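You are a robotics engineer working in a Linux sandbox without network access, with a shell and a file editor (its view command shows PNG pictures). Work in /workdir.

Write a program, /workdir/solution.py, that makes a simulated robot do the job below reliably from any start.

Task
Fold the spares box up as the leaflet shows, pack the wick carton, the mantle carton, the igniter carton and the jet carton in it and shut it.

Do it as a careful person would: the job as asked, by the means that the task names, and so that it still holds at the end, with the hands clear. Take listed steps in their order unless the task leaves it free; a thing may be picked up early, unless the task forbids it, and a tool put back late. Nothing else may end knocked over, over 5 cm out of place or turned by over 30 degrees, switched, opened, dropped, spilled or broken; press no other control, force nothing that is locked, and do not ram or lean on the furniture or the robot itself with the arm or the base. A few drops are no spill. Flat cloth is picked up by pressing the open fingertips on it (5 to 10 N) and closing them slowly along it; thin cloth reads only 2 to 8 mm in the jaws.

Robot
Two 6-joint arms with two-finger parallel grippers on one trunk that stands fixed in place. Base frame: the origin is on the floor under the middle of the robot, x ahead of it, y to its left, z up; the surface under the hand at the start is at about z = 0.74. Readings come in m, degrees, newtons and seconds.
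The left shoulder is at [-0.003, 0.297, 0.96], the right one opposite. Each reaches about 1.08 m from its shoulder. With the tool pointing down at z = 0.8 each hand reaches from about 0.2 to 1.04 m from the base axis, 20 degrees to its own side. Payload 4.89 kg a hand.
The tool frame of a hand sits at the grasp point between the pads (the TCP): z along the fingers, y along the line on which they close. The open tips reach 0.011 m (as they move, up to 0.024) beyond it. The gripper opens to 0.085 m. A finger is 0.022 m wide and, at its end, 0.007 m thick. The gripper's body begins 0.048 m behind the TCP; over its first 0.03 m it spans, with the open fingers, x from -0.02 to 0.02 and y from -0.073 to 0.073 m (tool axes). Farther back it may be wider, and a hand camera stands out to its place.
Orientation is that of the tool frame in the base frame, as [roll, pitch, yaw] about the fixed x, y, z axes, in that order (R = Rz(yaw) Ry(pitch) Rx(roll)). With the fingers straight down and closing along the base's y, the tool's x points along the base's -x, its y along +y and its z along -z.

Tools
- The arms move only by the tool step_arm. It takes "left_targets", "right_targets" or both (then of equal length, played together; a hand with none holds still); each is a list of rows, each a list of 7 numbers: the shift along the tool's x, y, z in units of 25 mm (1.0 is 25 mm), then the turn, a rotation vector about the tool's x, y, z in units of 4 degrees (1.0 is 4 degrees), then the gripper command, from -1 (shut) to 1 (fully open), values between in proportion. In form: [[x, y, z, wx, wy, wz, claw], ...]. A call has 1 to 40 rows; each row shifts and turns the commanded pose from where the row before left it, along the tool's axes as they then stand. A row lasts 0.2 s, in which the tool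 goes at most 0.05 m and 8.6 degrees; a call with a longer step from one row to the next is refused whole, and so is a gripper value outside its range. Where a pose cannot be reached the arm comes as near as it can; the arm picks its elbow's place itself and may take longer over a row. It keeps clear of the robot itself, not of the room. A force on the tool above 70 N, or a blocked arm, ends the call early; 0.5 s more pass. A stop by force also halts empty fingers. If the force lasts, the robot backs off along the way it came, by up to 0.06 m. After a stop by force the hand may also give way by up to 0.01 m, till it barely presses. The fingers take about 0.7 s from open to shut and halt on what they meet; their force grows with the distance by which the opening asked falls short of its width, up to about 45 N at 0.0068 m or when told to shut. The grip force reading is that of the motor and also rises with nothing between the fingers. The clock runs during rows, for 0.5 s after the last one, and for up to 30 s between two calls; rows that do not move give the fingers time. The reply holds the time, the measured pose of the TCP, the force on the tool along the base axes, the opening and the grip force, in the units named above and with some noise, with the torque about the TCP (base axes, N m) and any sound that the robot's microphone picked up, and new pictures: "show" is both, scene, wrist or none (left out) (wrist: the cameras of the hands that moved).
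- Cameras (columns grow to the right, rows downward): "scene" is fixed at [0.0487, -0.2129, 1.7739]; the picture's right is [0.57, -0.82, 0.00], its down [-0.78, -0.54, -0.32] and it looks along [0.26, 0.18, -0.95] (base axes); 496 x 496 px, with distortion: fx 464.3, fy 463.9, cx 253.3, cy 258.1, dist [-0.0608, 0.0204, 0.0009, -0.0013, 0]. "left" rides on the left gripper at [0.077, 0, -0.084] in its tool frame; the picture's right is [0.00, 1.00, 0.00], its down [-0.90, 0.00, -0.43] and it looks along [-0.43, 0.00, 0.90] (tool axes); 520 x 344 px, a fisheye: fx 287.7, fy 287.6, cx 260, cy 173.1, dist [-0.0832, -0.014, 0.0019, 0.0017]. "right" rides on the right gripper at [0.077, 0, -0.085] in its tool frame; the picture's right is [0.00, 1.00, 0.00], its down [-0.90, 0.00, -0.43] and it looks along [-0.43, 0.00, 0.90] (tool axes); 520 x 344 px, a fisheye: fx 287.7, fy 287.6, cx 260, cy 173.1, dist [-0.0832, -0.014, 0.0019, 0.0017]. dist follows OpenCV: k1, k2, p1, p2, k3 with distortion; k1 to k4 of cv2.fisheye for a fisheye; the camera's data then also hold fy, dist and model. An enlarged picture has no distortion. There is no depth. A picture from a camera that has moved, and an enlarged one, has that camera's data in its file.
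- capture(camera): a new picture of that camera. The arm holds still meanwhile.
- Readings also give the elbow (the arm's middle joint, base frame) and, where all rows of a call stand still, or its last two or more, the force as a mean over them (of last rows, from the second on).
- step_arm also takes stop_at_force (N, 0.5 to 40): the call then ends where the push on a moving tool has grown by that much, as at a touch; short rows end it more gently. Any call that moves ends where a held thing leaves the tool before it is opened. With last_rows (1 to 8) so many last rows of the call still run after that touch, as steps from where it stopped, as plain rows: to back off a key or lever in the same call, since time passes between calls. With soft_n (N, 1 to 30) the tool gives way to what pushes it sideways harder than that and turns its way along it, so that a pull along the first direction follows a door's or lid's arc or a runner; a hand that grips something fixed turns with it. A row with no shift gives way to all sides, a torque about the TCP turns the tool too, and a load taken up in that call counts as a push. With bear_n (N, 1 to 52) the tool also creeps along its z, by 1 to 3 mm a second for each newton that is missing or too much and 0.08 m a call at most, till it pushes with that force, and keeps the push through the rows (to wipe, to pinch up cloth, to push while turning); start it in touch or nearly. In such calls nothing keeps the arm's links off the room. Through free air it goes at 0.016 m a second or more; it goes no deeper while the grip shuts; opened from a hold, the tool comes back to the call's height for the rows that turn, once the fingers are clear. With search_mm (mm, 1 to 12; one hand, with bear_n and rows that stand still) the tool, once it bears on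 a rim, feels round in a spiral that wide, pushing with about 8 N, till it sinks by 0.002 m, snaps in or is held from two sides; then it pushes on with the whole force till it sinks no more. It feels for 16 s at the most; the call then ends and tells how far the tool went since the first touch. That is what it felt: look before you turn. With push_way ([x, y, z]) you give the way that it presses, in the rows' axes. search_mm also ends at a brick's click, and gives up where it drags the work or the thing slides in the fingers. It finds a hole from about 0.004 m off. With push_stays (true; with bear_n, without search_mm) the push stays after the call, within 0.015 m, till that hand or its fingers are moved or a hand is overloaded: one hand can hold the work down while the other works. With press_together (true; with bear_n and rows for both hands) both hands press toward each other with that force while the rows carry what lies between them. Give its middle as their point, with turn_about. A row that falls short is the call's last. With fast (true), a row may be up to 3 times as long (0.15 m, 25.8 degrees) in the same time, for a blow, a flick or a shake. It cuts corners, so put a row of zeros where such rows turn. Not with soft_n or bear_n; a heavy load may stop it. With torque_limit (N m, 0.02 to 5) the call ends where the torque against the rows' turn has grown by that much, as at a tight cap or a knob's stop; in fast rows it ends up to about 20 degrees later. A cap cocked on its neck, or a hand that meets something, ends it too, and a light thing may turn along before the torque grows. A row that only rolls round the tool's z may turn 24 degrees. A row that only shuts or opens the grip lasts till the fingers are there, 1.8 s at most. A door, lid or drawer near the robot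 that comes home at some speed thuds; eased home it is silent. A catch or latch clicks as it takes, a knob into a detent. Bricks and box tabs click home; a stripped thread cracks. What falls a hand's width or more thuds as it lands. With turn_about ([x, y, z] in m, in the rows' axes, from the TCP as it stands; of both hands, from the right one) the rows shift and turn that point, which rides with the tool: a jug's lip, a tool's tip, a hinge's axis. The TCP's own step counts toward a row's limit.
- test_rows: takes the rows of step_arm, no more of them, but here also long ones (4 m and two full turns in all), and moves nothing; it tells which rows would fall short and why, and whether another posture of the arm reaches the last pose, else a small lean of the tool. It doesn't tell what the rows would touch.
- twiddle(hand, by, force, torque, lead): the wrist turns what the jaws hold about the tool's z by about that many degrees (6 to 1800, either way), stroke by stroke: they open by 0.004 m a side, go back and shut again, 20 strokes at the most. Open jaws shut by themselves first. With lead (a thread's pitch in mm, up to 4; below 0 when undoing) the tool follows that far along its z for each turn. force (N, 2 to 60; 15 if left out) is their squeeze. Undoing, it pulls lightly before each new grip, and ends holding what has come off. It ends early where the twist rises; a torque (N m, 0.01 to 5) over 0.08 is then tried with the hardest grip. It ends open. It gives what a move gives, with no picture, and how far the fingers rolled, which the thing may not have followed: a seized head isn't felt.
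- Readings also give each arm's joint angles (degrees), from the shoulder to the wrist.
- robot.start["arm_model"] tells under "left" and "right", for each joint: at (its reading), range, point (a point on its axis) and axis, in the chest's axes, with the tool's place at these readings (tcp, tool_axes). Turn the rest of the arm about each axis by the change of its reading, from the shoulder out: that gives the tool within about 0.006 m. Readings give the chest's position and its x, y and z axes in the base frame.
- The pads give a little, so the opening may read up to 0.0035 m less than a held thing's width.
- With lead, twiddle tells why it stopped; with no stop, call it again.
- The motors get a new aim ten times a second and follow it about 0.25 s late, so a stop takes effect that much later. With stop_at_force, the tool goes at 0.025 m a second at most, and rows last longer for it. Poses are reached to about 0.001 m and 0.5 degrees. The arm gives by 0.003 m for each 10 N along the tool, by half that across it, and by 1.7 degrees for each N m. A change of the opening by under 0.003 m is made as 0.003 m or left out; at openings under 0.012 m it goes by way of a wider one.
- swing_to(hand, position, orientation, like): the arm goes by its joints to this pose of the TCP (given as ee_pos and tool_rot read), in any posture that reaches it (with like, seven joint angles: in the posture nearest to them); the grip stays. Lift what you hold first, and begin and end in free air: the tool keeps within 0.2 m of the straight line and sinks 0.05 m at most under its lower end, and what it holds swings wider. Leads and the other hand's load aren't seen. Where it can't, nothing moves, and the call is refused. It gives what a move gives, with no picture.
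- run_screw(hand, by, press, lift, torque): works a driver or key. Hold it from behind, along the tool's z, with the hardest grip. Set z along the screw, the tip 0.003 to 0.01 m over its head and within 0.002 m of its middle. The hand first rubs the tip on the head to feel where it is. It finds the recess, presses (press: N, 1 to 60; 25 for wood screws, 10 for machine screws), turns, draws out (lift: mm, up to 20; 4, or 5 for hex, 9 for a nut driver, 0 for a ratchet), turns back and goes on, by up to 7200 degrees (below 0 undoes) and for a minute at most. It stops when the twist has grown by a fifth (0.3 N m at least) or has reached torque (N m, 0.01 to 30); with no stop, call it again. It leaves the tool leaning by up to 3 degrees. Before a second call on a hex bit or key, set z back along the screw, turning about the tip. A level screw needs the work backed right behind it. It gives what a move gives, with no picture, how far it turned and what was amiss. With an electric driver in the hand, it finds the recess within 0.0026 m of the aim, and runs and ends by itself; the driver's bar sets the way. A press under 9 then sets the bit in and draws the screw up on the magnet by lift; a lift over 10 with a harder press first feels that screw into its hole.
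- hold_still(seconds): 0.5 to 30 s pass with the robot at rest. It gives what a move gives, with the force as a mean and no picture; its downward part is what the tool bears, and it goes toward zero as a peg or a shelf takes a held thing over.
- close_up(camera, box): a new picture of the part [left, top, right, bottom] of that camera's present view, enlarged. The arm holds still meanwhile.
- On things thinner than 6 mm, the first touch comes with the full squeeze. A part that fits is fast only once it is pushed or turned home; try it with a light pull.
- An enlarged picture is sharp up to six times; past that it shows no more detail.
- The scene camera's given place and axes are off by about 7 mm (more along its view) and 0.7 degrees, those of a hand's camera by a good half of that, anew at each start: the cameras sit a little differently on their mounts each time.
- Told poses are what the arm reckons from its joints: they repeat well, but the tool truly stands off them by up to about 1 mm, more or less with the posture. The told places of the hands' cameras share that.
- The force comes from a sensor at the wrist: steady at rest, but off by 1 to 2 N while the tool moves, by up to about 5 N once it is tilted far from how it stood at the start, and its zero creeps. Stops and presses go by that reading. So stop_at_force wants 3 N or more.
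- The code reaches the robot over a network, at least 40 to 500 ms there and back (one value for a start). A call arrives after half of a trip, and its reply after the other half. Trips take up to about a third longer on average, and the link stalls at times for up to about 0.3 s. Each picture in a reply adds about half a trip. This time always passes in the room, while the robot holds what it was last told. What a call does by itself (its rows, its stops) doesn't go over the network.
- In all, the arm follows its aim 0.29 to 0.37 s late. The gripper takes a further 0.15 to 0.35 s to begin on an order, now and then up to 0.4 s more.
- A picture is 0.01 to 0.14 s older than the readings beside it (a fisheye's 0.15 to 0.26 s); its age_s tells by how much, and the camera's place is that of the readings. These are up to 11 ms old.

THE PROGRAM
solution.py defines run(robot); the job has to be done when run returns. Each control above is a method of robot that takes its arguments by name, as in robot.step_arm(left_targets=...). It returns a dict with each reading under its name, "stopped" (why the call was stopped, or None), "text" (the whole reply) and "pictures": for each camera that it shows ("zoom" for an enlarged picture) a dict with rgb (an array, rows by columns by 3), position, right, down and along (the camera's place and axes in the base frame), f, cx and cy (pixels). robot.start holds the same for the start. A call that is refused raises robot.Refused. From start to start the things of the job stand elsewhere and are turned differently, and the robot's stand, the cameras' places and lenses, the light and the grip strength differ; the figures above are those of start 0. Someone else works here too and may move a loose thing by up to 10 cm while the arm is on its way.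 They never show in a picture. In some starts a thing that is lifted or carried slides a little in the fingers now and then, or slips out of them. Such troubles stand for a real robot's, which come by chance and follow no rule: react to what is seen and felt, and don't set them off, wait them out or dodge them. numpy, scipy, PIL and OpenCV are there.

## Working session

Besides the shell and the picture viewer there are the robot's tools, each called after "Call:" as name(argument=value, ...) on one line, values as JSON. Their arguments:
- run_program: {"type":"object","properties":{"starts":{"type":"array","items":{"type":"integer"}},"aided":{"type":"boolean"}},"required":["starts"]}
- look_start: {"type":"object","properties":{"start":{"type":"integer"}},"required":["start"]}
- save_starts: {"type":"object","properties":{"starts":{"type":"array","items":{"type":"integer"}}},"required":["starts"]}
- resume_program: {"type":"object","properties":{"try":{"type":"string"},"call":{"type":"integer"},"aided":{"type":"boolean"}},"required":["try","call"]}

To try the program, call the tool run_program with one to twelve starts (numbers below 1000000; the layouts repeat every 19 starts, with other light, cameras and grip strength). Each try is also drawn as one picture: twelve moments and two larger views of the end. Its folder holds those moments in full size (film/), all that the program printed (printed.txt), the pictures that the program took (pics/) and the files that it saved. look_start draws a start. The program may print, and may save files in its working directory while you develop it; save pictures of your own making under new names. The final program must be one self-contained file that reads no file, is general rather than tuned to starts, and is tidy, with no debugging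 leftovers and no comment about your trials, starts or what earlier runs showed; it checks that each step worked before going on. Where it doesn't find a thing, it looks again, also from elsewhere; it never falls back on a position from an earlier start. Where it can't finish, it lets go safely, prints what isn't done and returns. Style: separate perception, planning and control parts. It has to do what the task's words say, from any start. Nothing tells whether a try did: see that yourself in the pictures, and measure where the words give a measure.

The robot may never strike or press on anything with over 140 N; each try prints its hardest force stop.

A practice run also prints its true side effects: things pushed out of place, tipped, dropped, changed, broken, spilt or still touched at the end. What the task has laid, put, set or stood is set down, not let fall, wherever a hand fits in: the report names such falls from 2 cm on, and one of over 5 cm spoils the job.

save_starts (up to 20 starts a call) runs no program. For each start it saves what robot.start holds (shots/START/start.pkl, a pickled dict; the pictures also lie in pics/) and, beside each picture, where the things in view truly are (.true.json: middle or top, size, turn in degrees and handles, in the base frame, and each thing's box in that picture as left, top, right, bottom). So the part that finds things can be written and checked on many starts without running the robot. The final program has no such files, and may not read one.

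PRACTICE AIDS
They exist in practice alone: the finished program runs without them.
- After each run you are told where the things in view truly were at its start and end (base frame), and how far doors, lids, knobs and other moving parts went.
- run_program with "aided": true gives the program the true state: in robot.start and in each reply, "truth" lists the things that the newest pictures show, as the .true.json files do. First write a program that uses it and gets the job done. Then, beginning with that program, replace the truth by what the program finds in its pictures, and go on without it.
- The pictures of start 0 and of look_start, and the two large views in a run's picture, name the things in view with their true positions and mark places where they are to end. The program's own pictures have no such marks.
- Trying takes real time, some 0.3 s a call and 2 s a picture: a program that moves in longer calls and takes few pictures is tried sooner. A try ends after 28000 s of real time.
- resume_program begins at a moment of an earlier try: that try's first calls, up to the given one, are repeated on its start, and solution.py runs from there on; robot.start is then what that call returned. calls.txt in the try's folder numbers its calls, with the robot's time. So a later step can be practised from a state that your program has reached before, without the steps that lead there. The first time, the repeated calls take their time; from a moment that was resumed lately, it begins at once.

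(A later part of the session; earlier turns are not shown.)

View /workdir/out/end050_a.png

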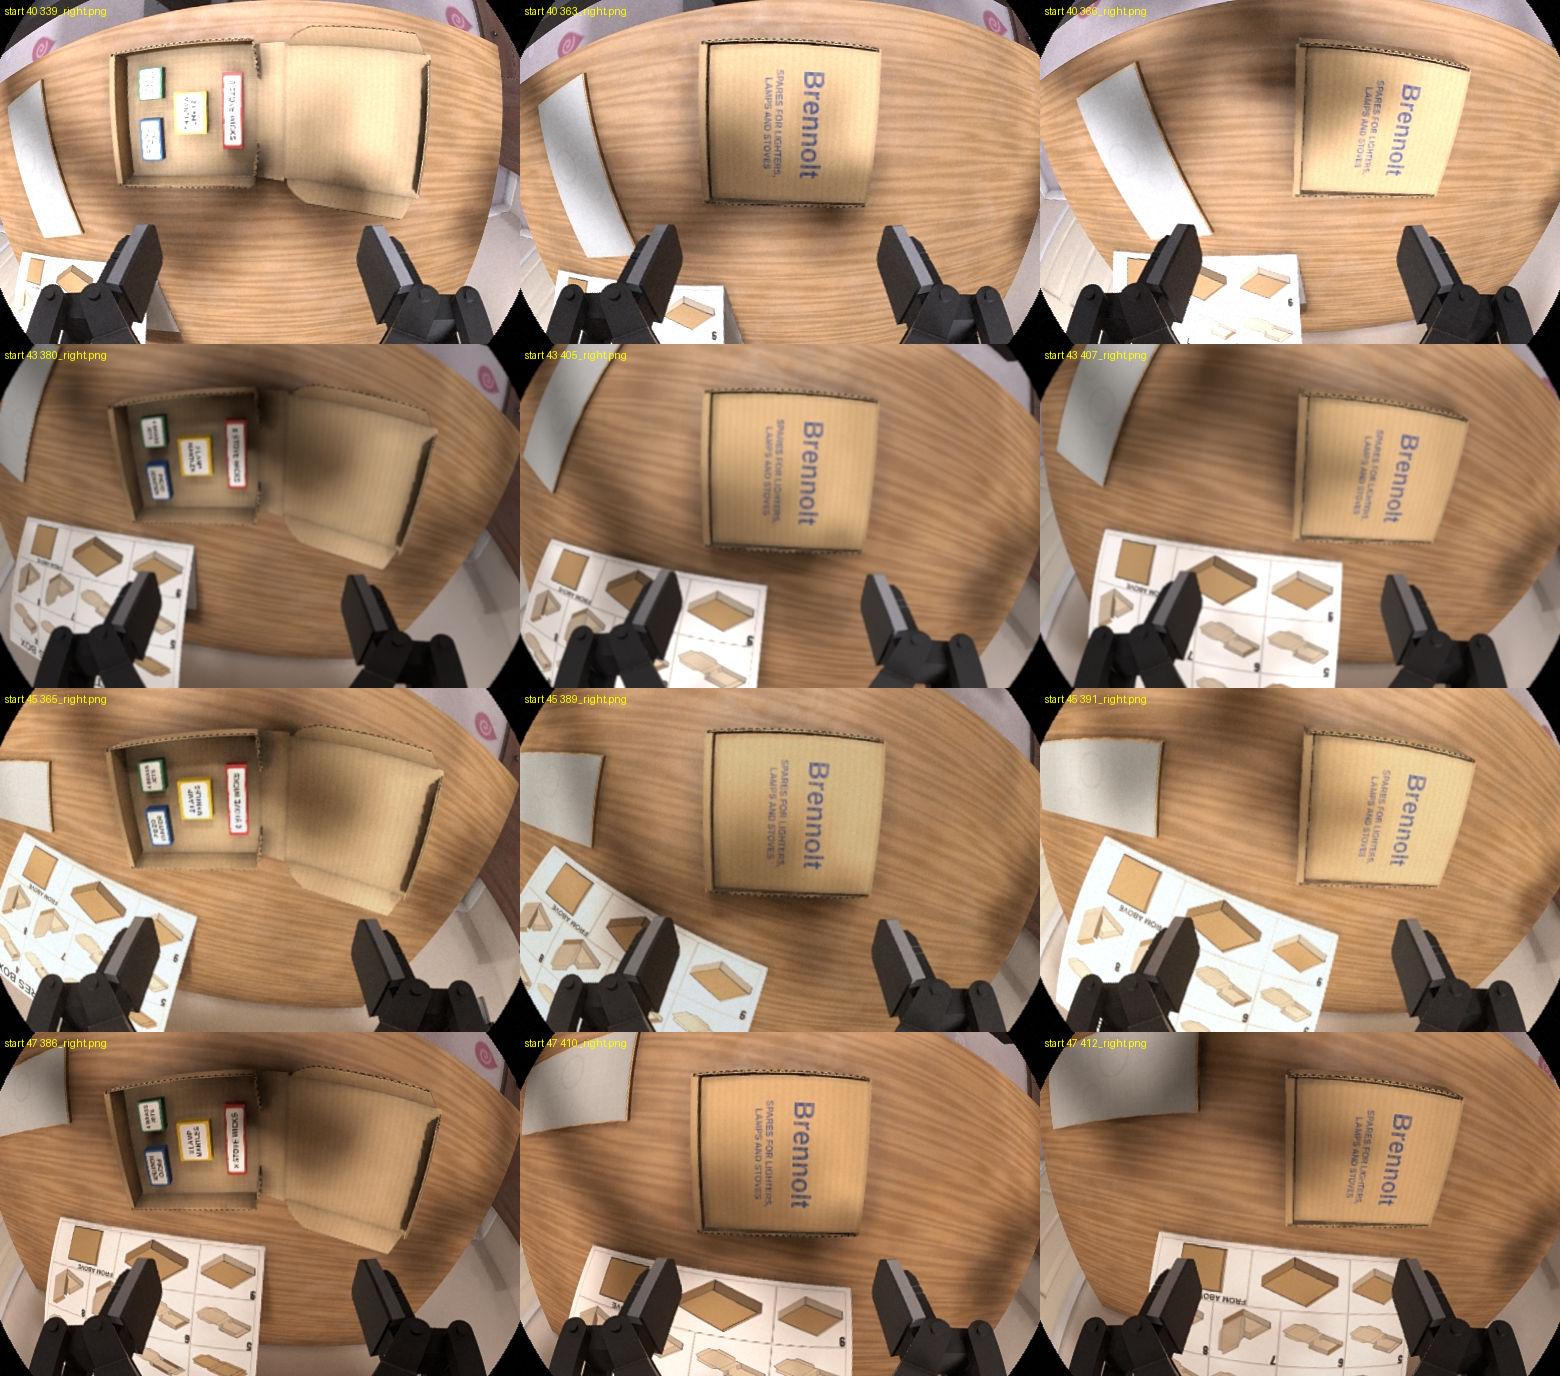

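View /workdir/out/end050_b.png

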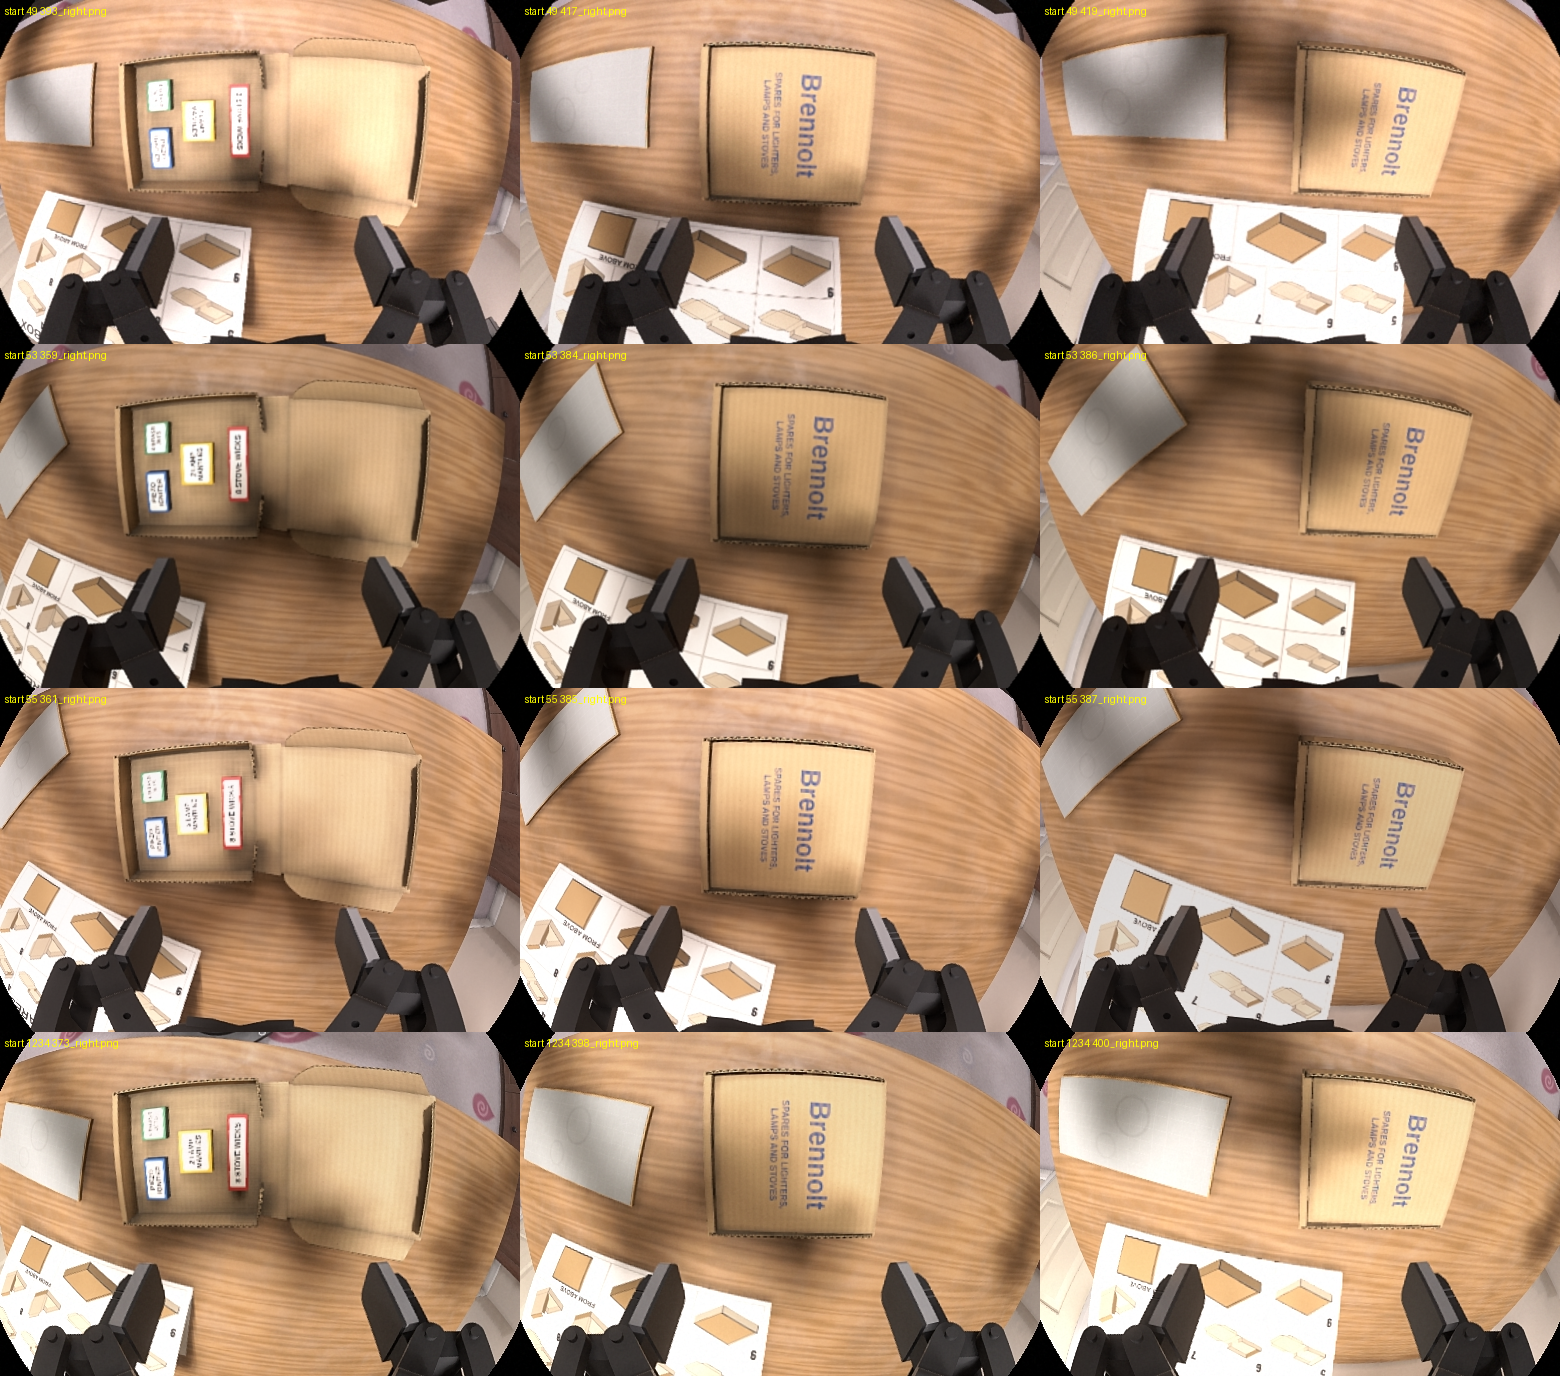

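View /workdir/out/end050_c.png

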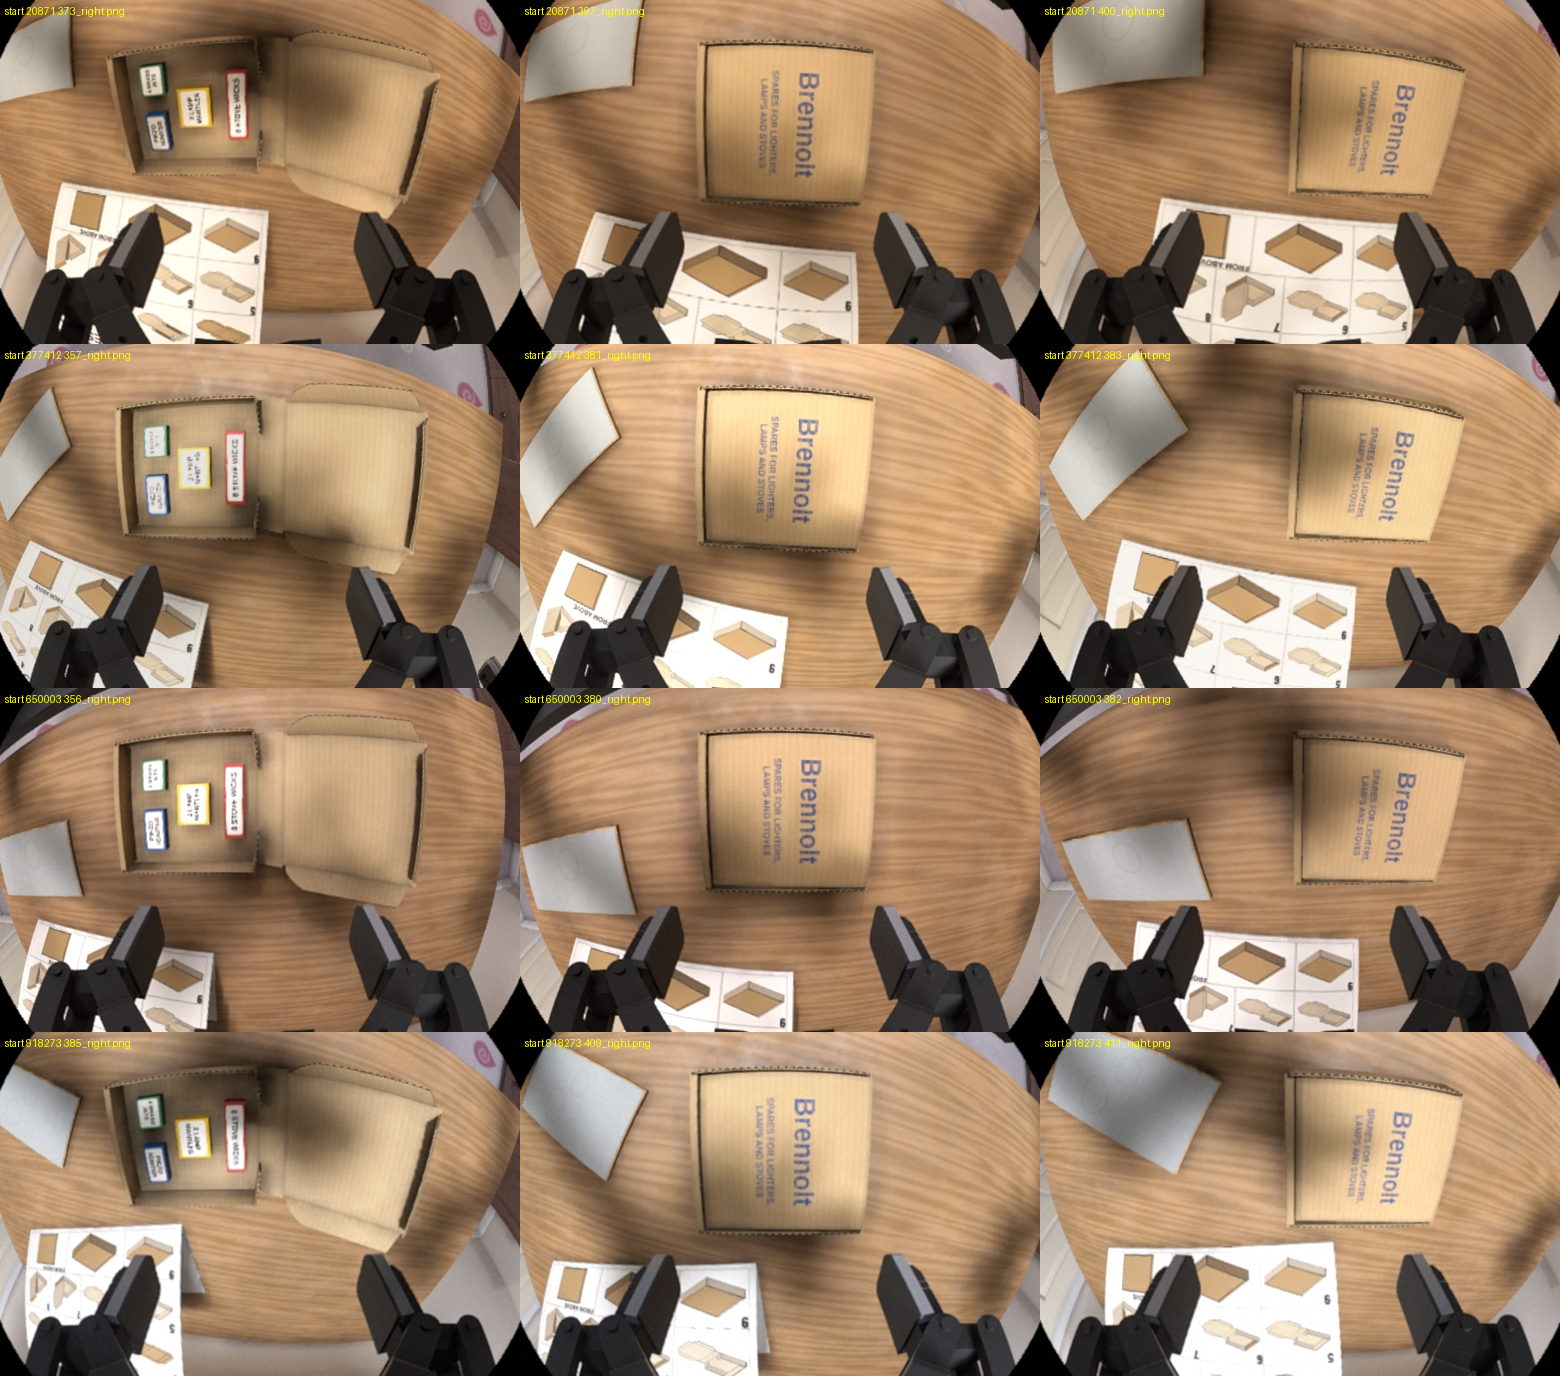

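```bash
cd /workdir; python - <<'EOF'
from PIL import Image, ImageDraw
import glob
sets=[(45,(344,346)),(47,(346,354)),(49,(326,334)),(1234,(350,358)),(650003,(301,310)),(918273,(260,262))]
sheet=Image.new("RGB",(520*4,344*3))
for i,(s,ns) in enumerate(sets):
    for k,n in enumerate(ns):
        im=Image.open(glob.glob(f"runs/050_start{s}/pics/{n}_*.png")[0]).convert("RGB")
        ImageDraw.Draw(im).text((5,5),f"{s} {n}",fill=(255,255,0))
        sheet.paste(im,(520*(k+2*(i%2)),344*(i//2)))
sheet.resize((1664,826)).save("out/miss050.png")
EOF
md5sum solution.py runs/050_start40/solution.py runs/049_start29/solution.py; grep -nE "^(import|from) " solution.py; grep -niE "open\(|truth|pickle|debug|imwrite|\.save\(|np\.load|start [0-9]|trial|# DEV" solution.py; grep -n "print(" solution.py
```

```text
69198391a1d35a441067c48aa049135c  solution.py
69198391a1d35a441067c48aa049135c  runs/050_start40/solution.py
69198391a1d35a441067c48aa049135c  runs/049_start29/solution.py
6:import heapq
7:import itertools
8:import re
9:from dataclasses import dataclass, field, replace
10:from functools import partial
11:from typing import NamedTuple
13:import cv2
14:import numpy as np
15:from scipy.spatial.transform import Rotation
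610:        return lid_by_print(views, box) is not None
708:def lid_by_print(views, box):
732:    angle = lid_by_print(views, box)
737:    return box.bent({**SHUT_LID, "lid": lid_by_print(views, box) or angle}), True
2087:                print(f"Trouble with '{name}': {trouble}")
2097:                print(f"Trouble while withdrawing: {trouble}")
2106:    print("Not done: " + ", ".join(name for name, _ in steps) if steps else "The box is folded, packed and shut.")
```

View /workdir/out/miss050.png

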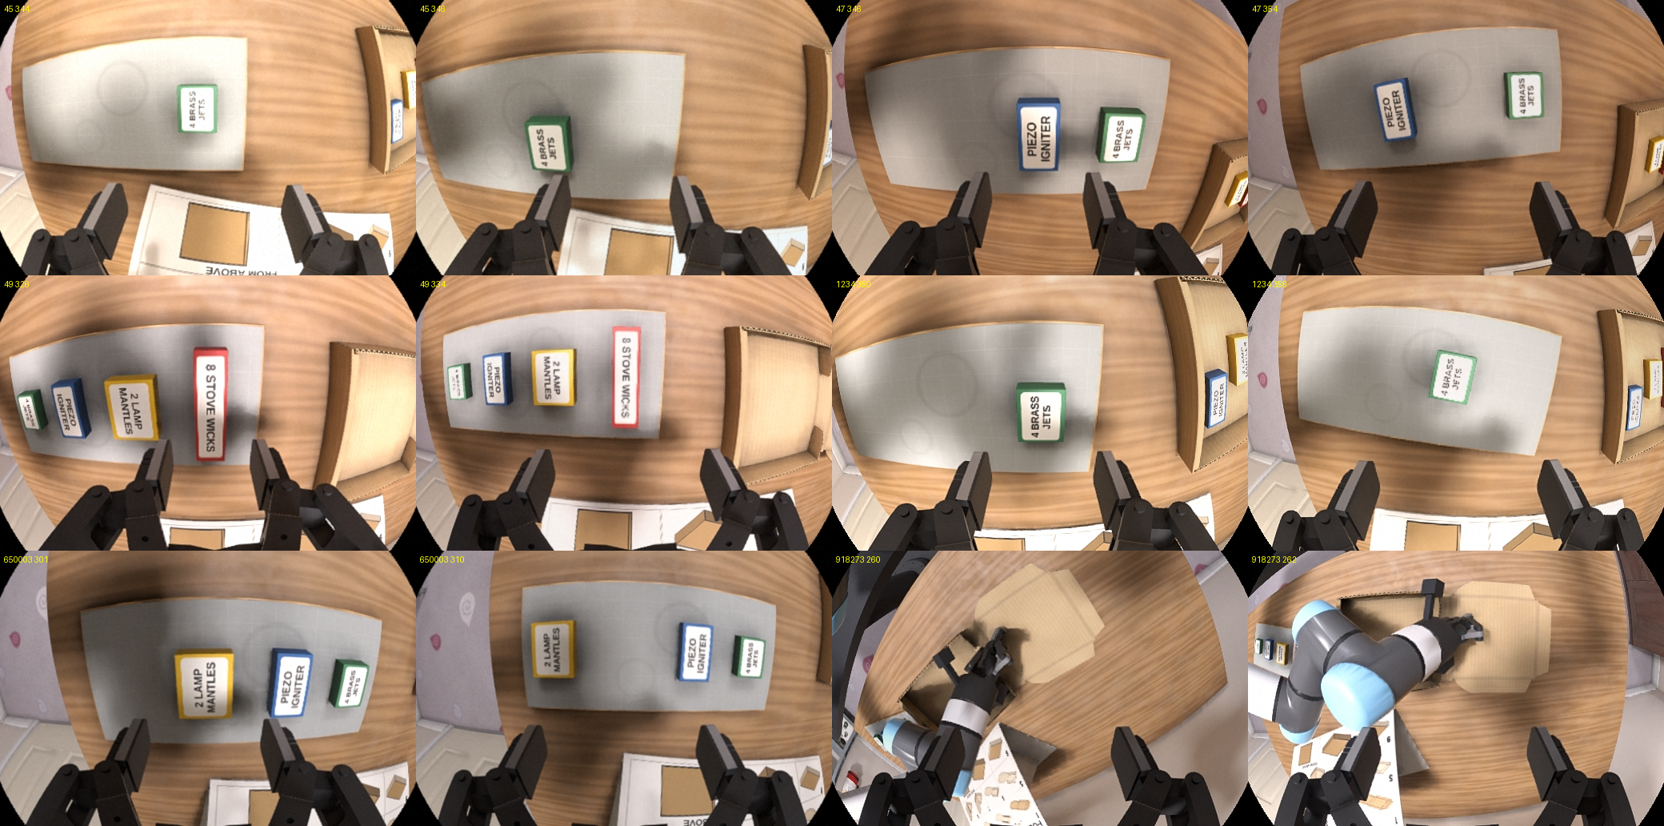

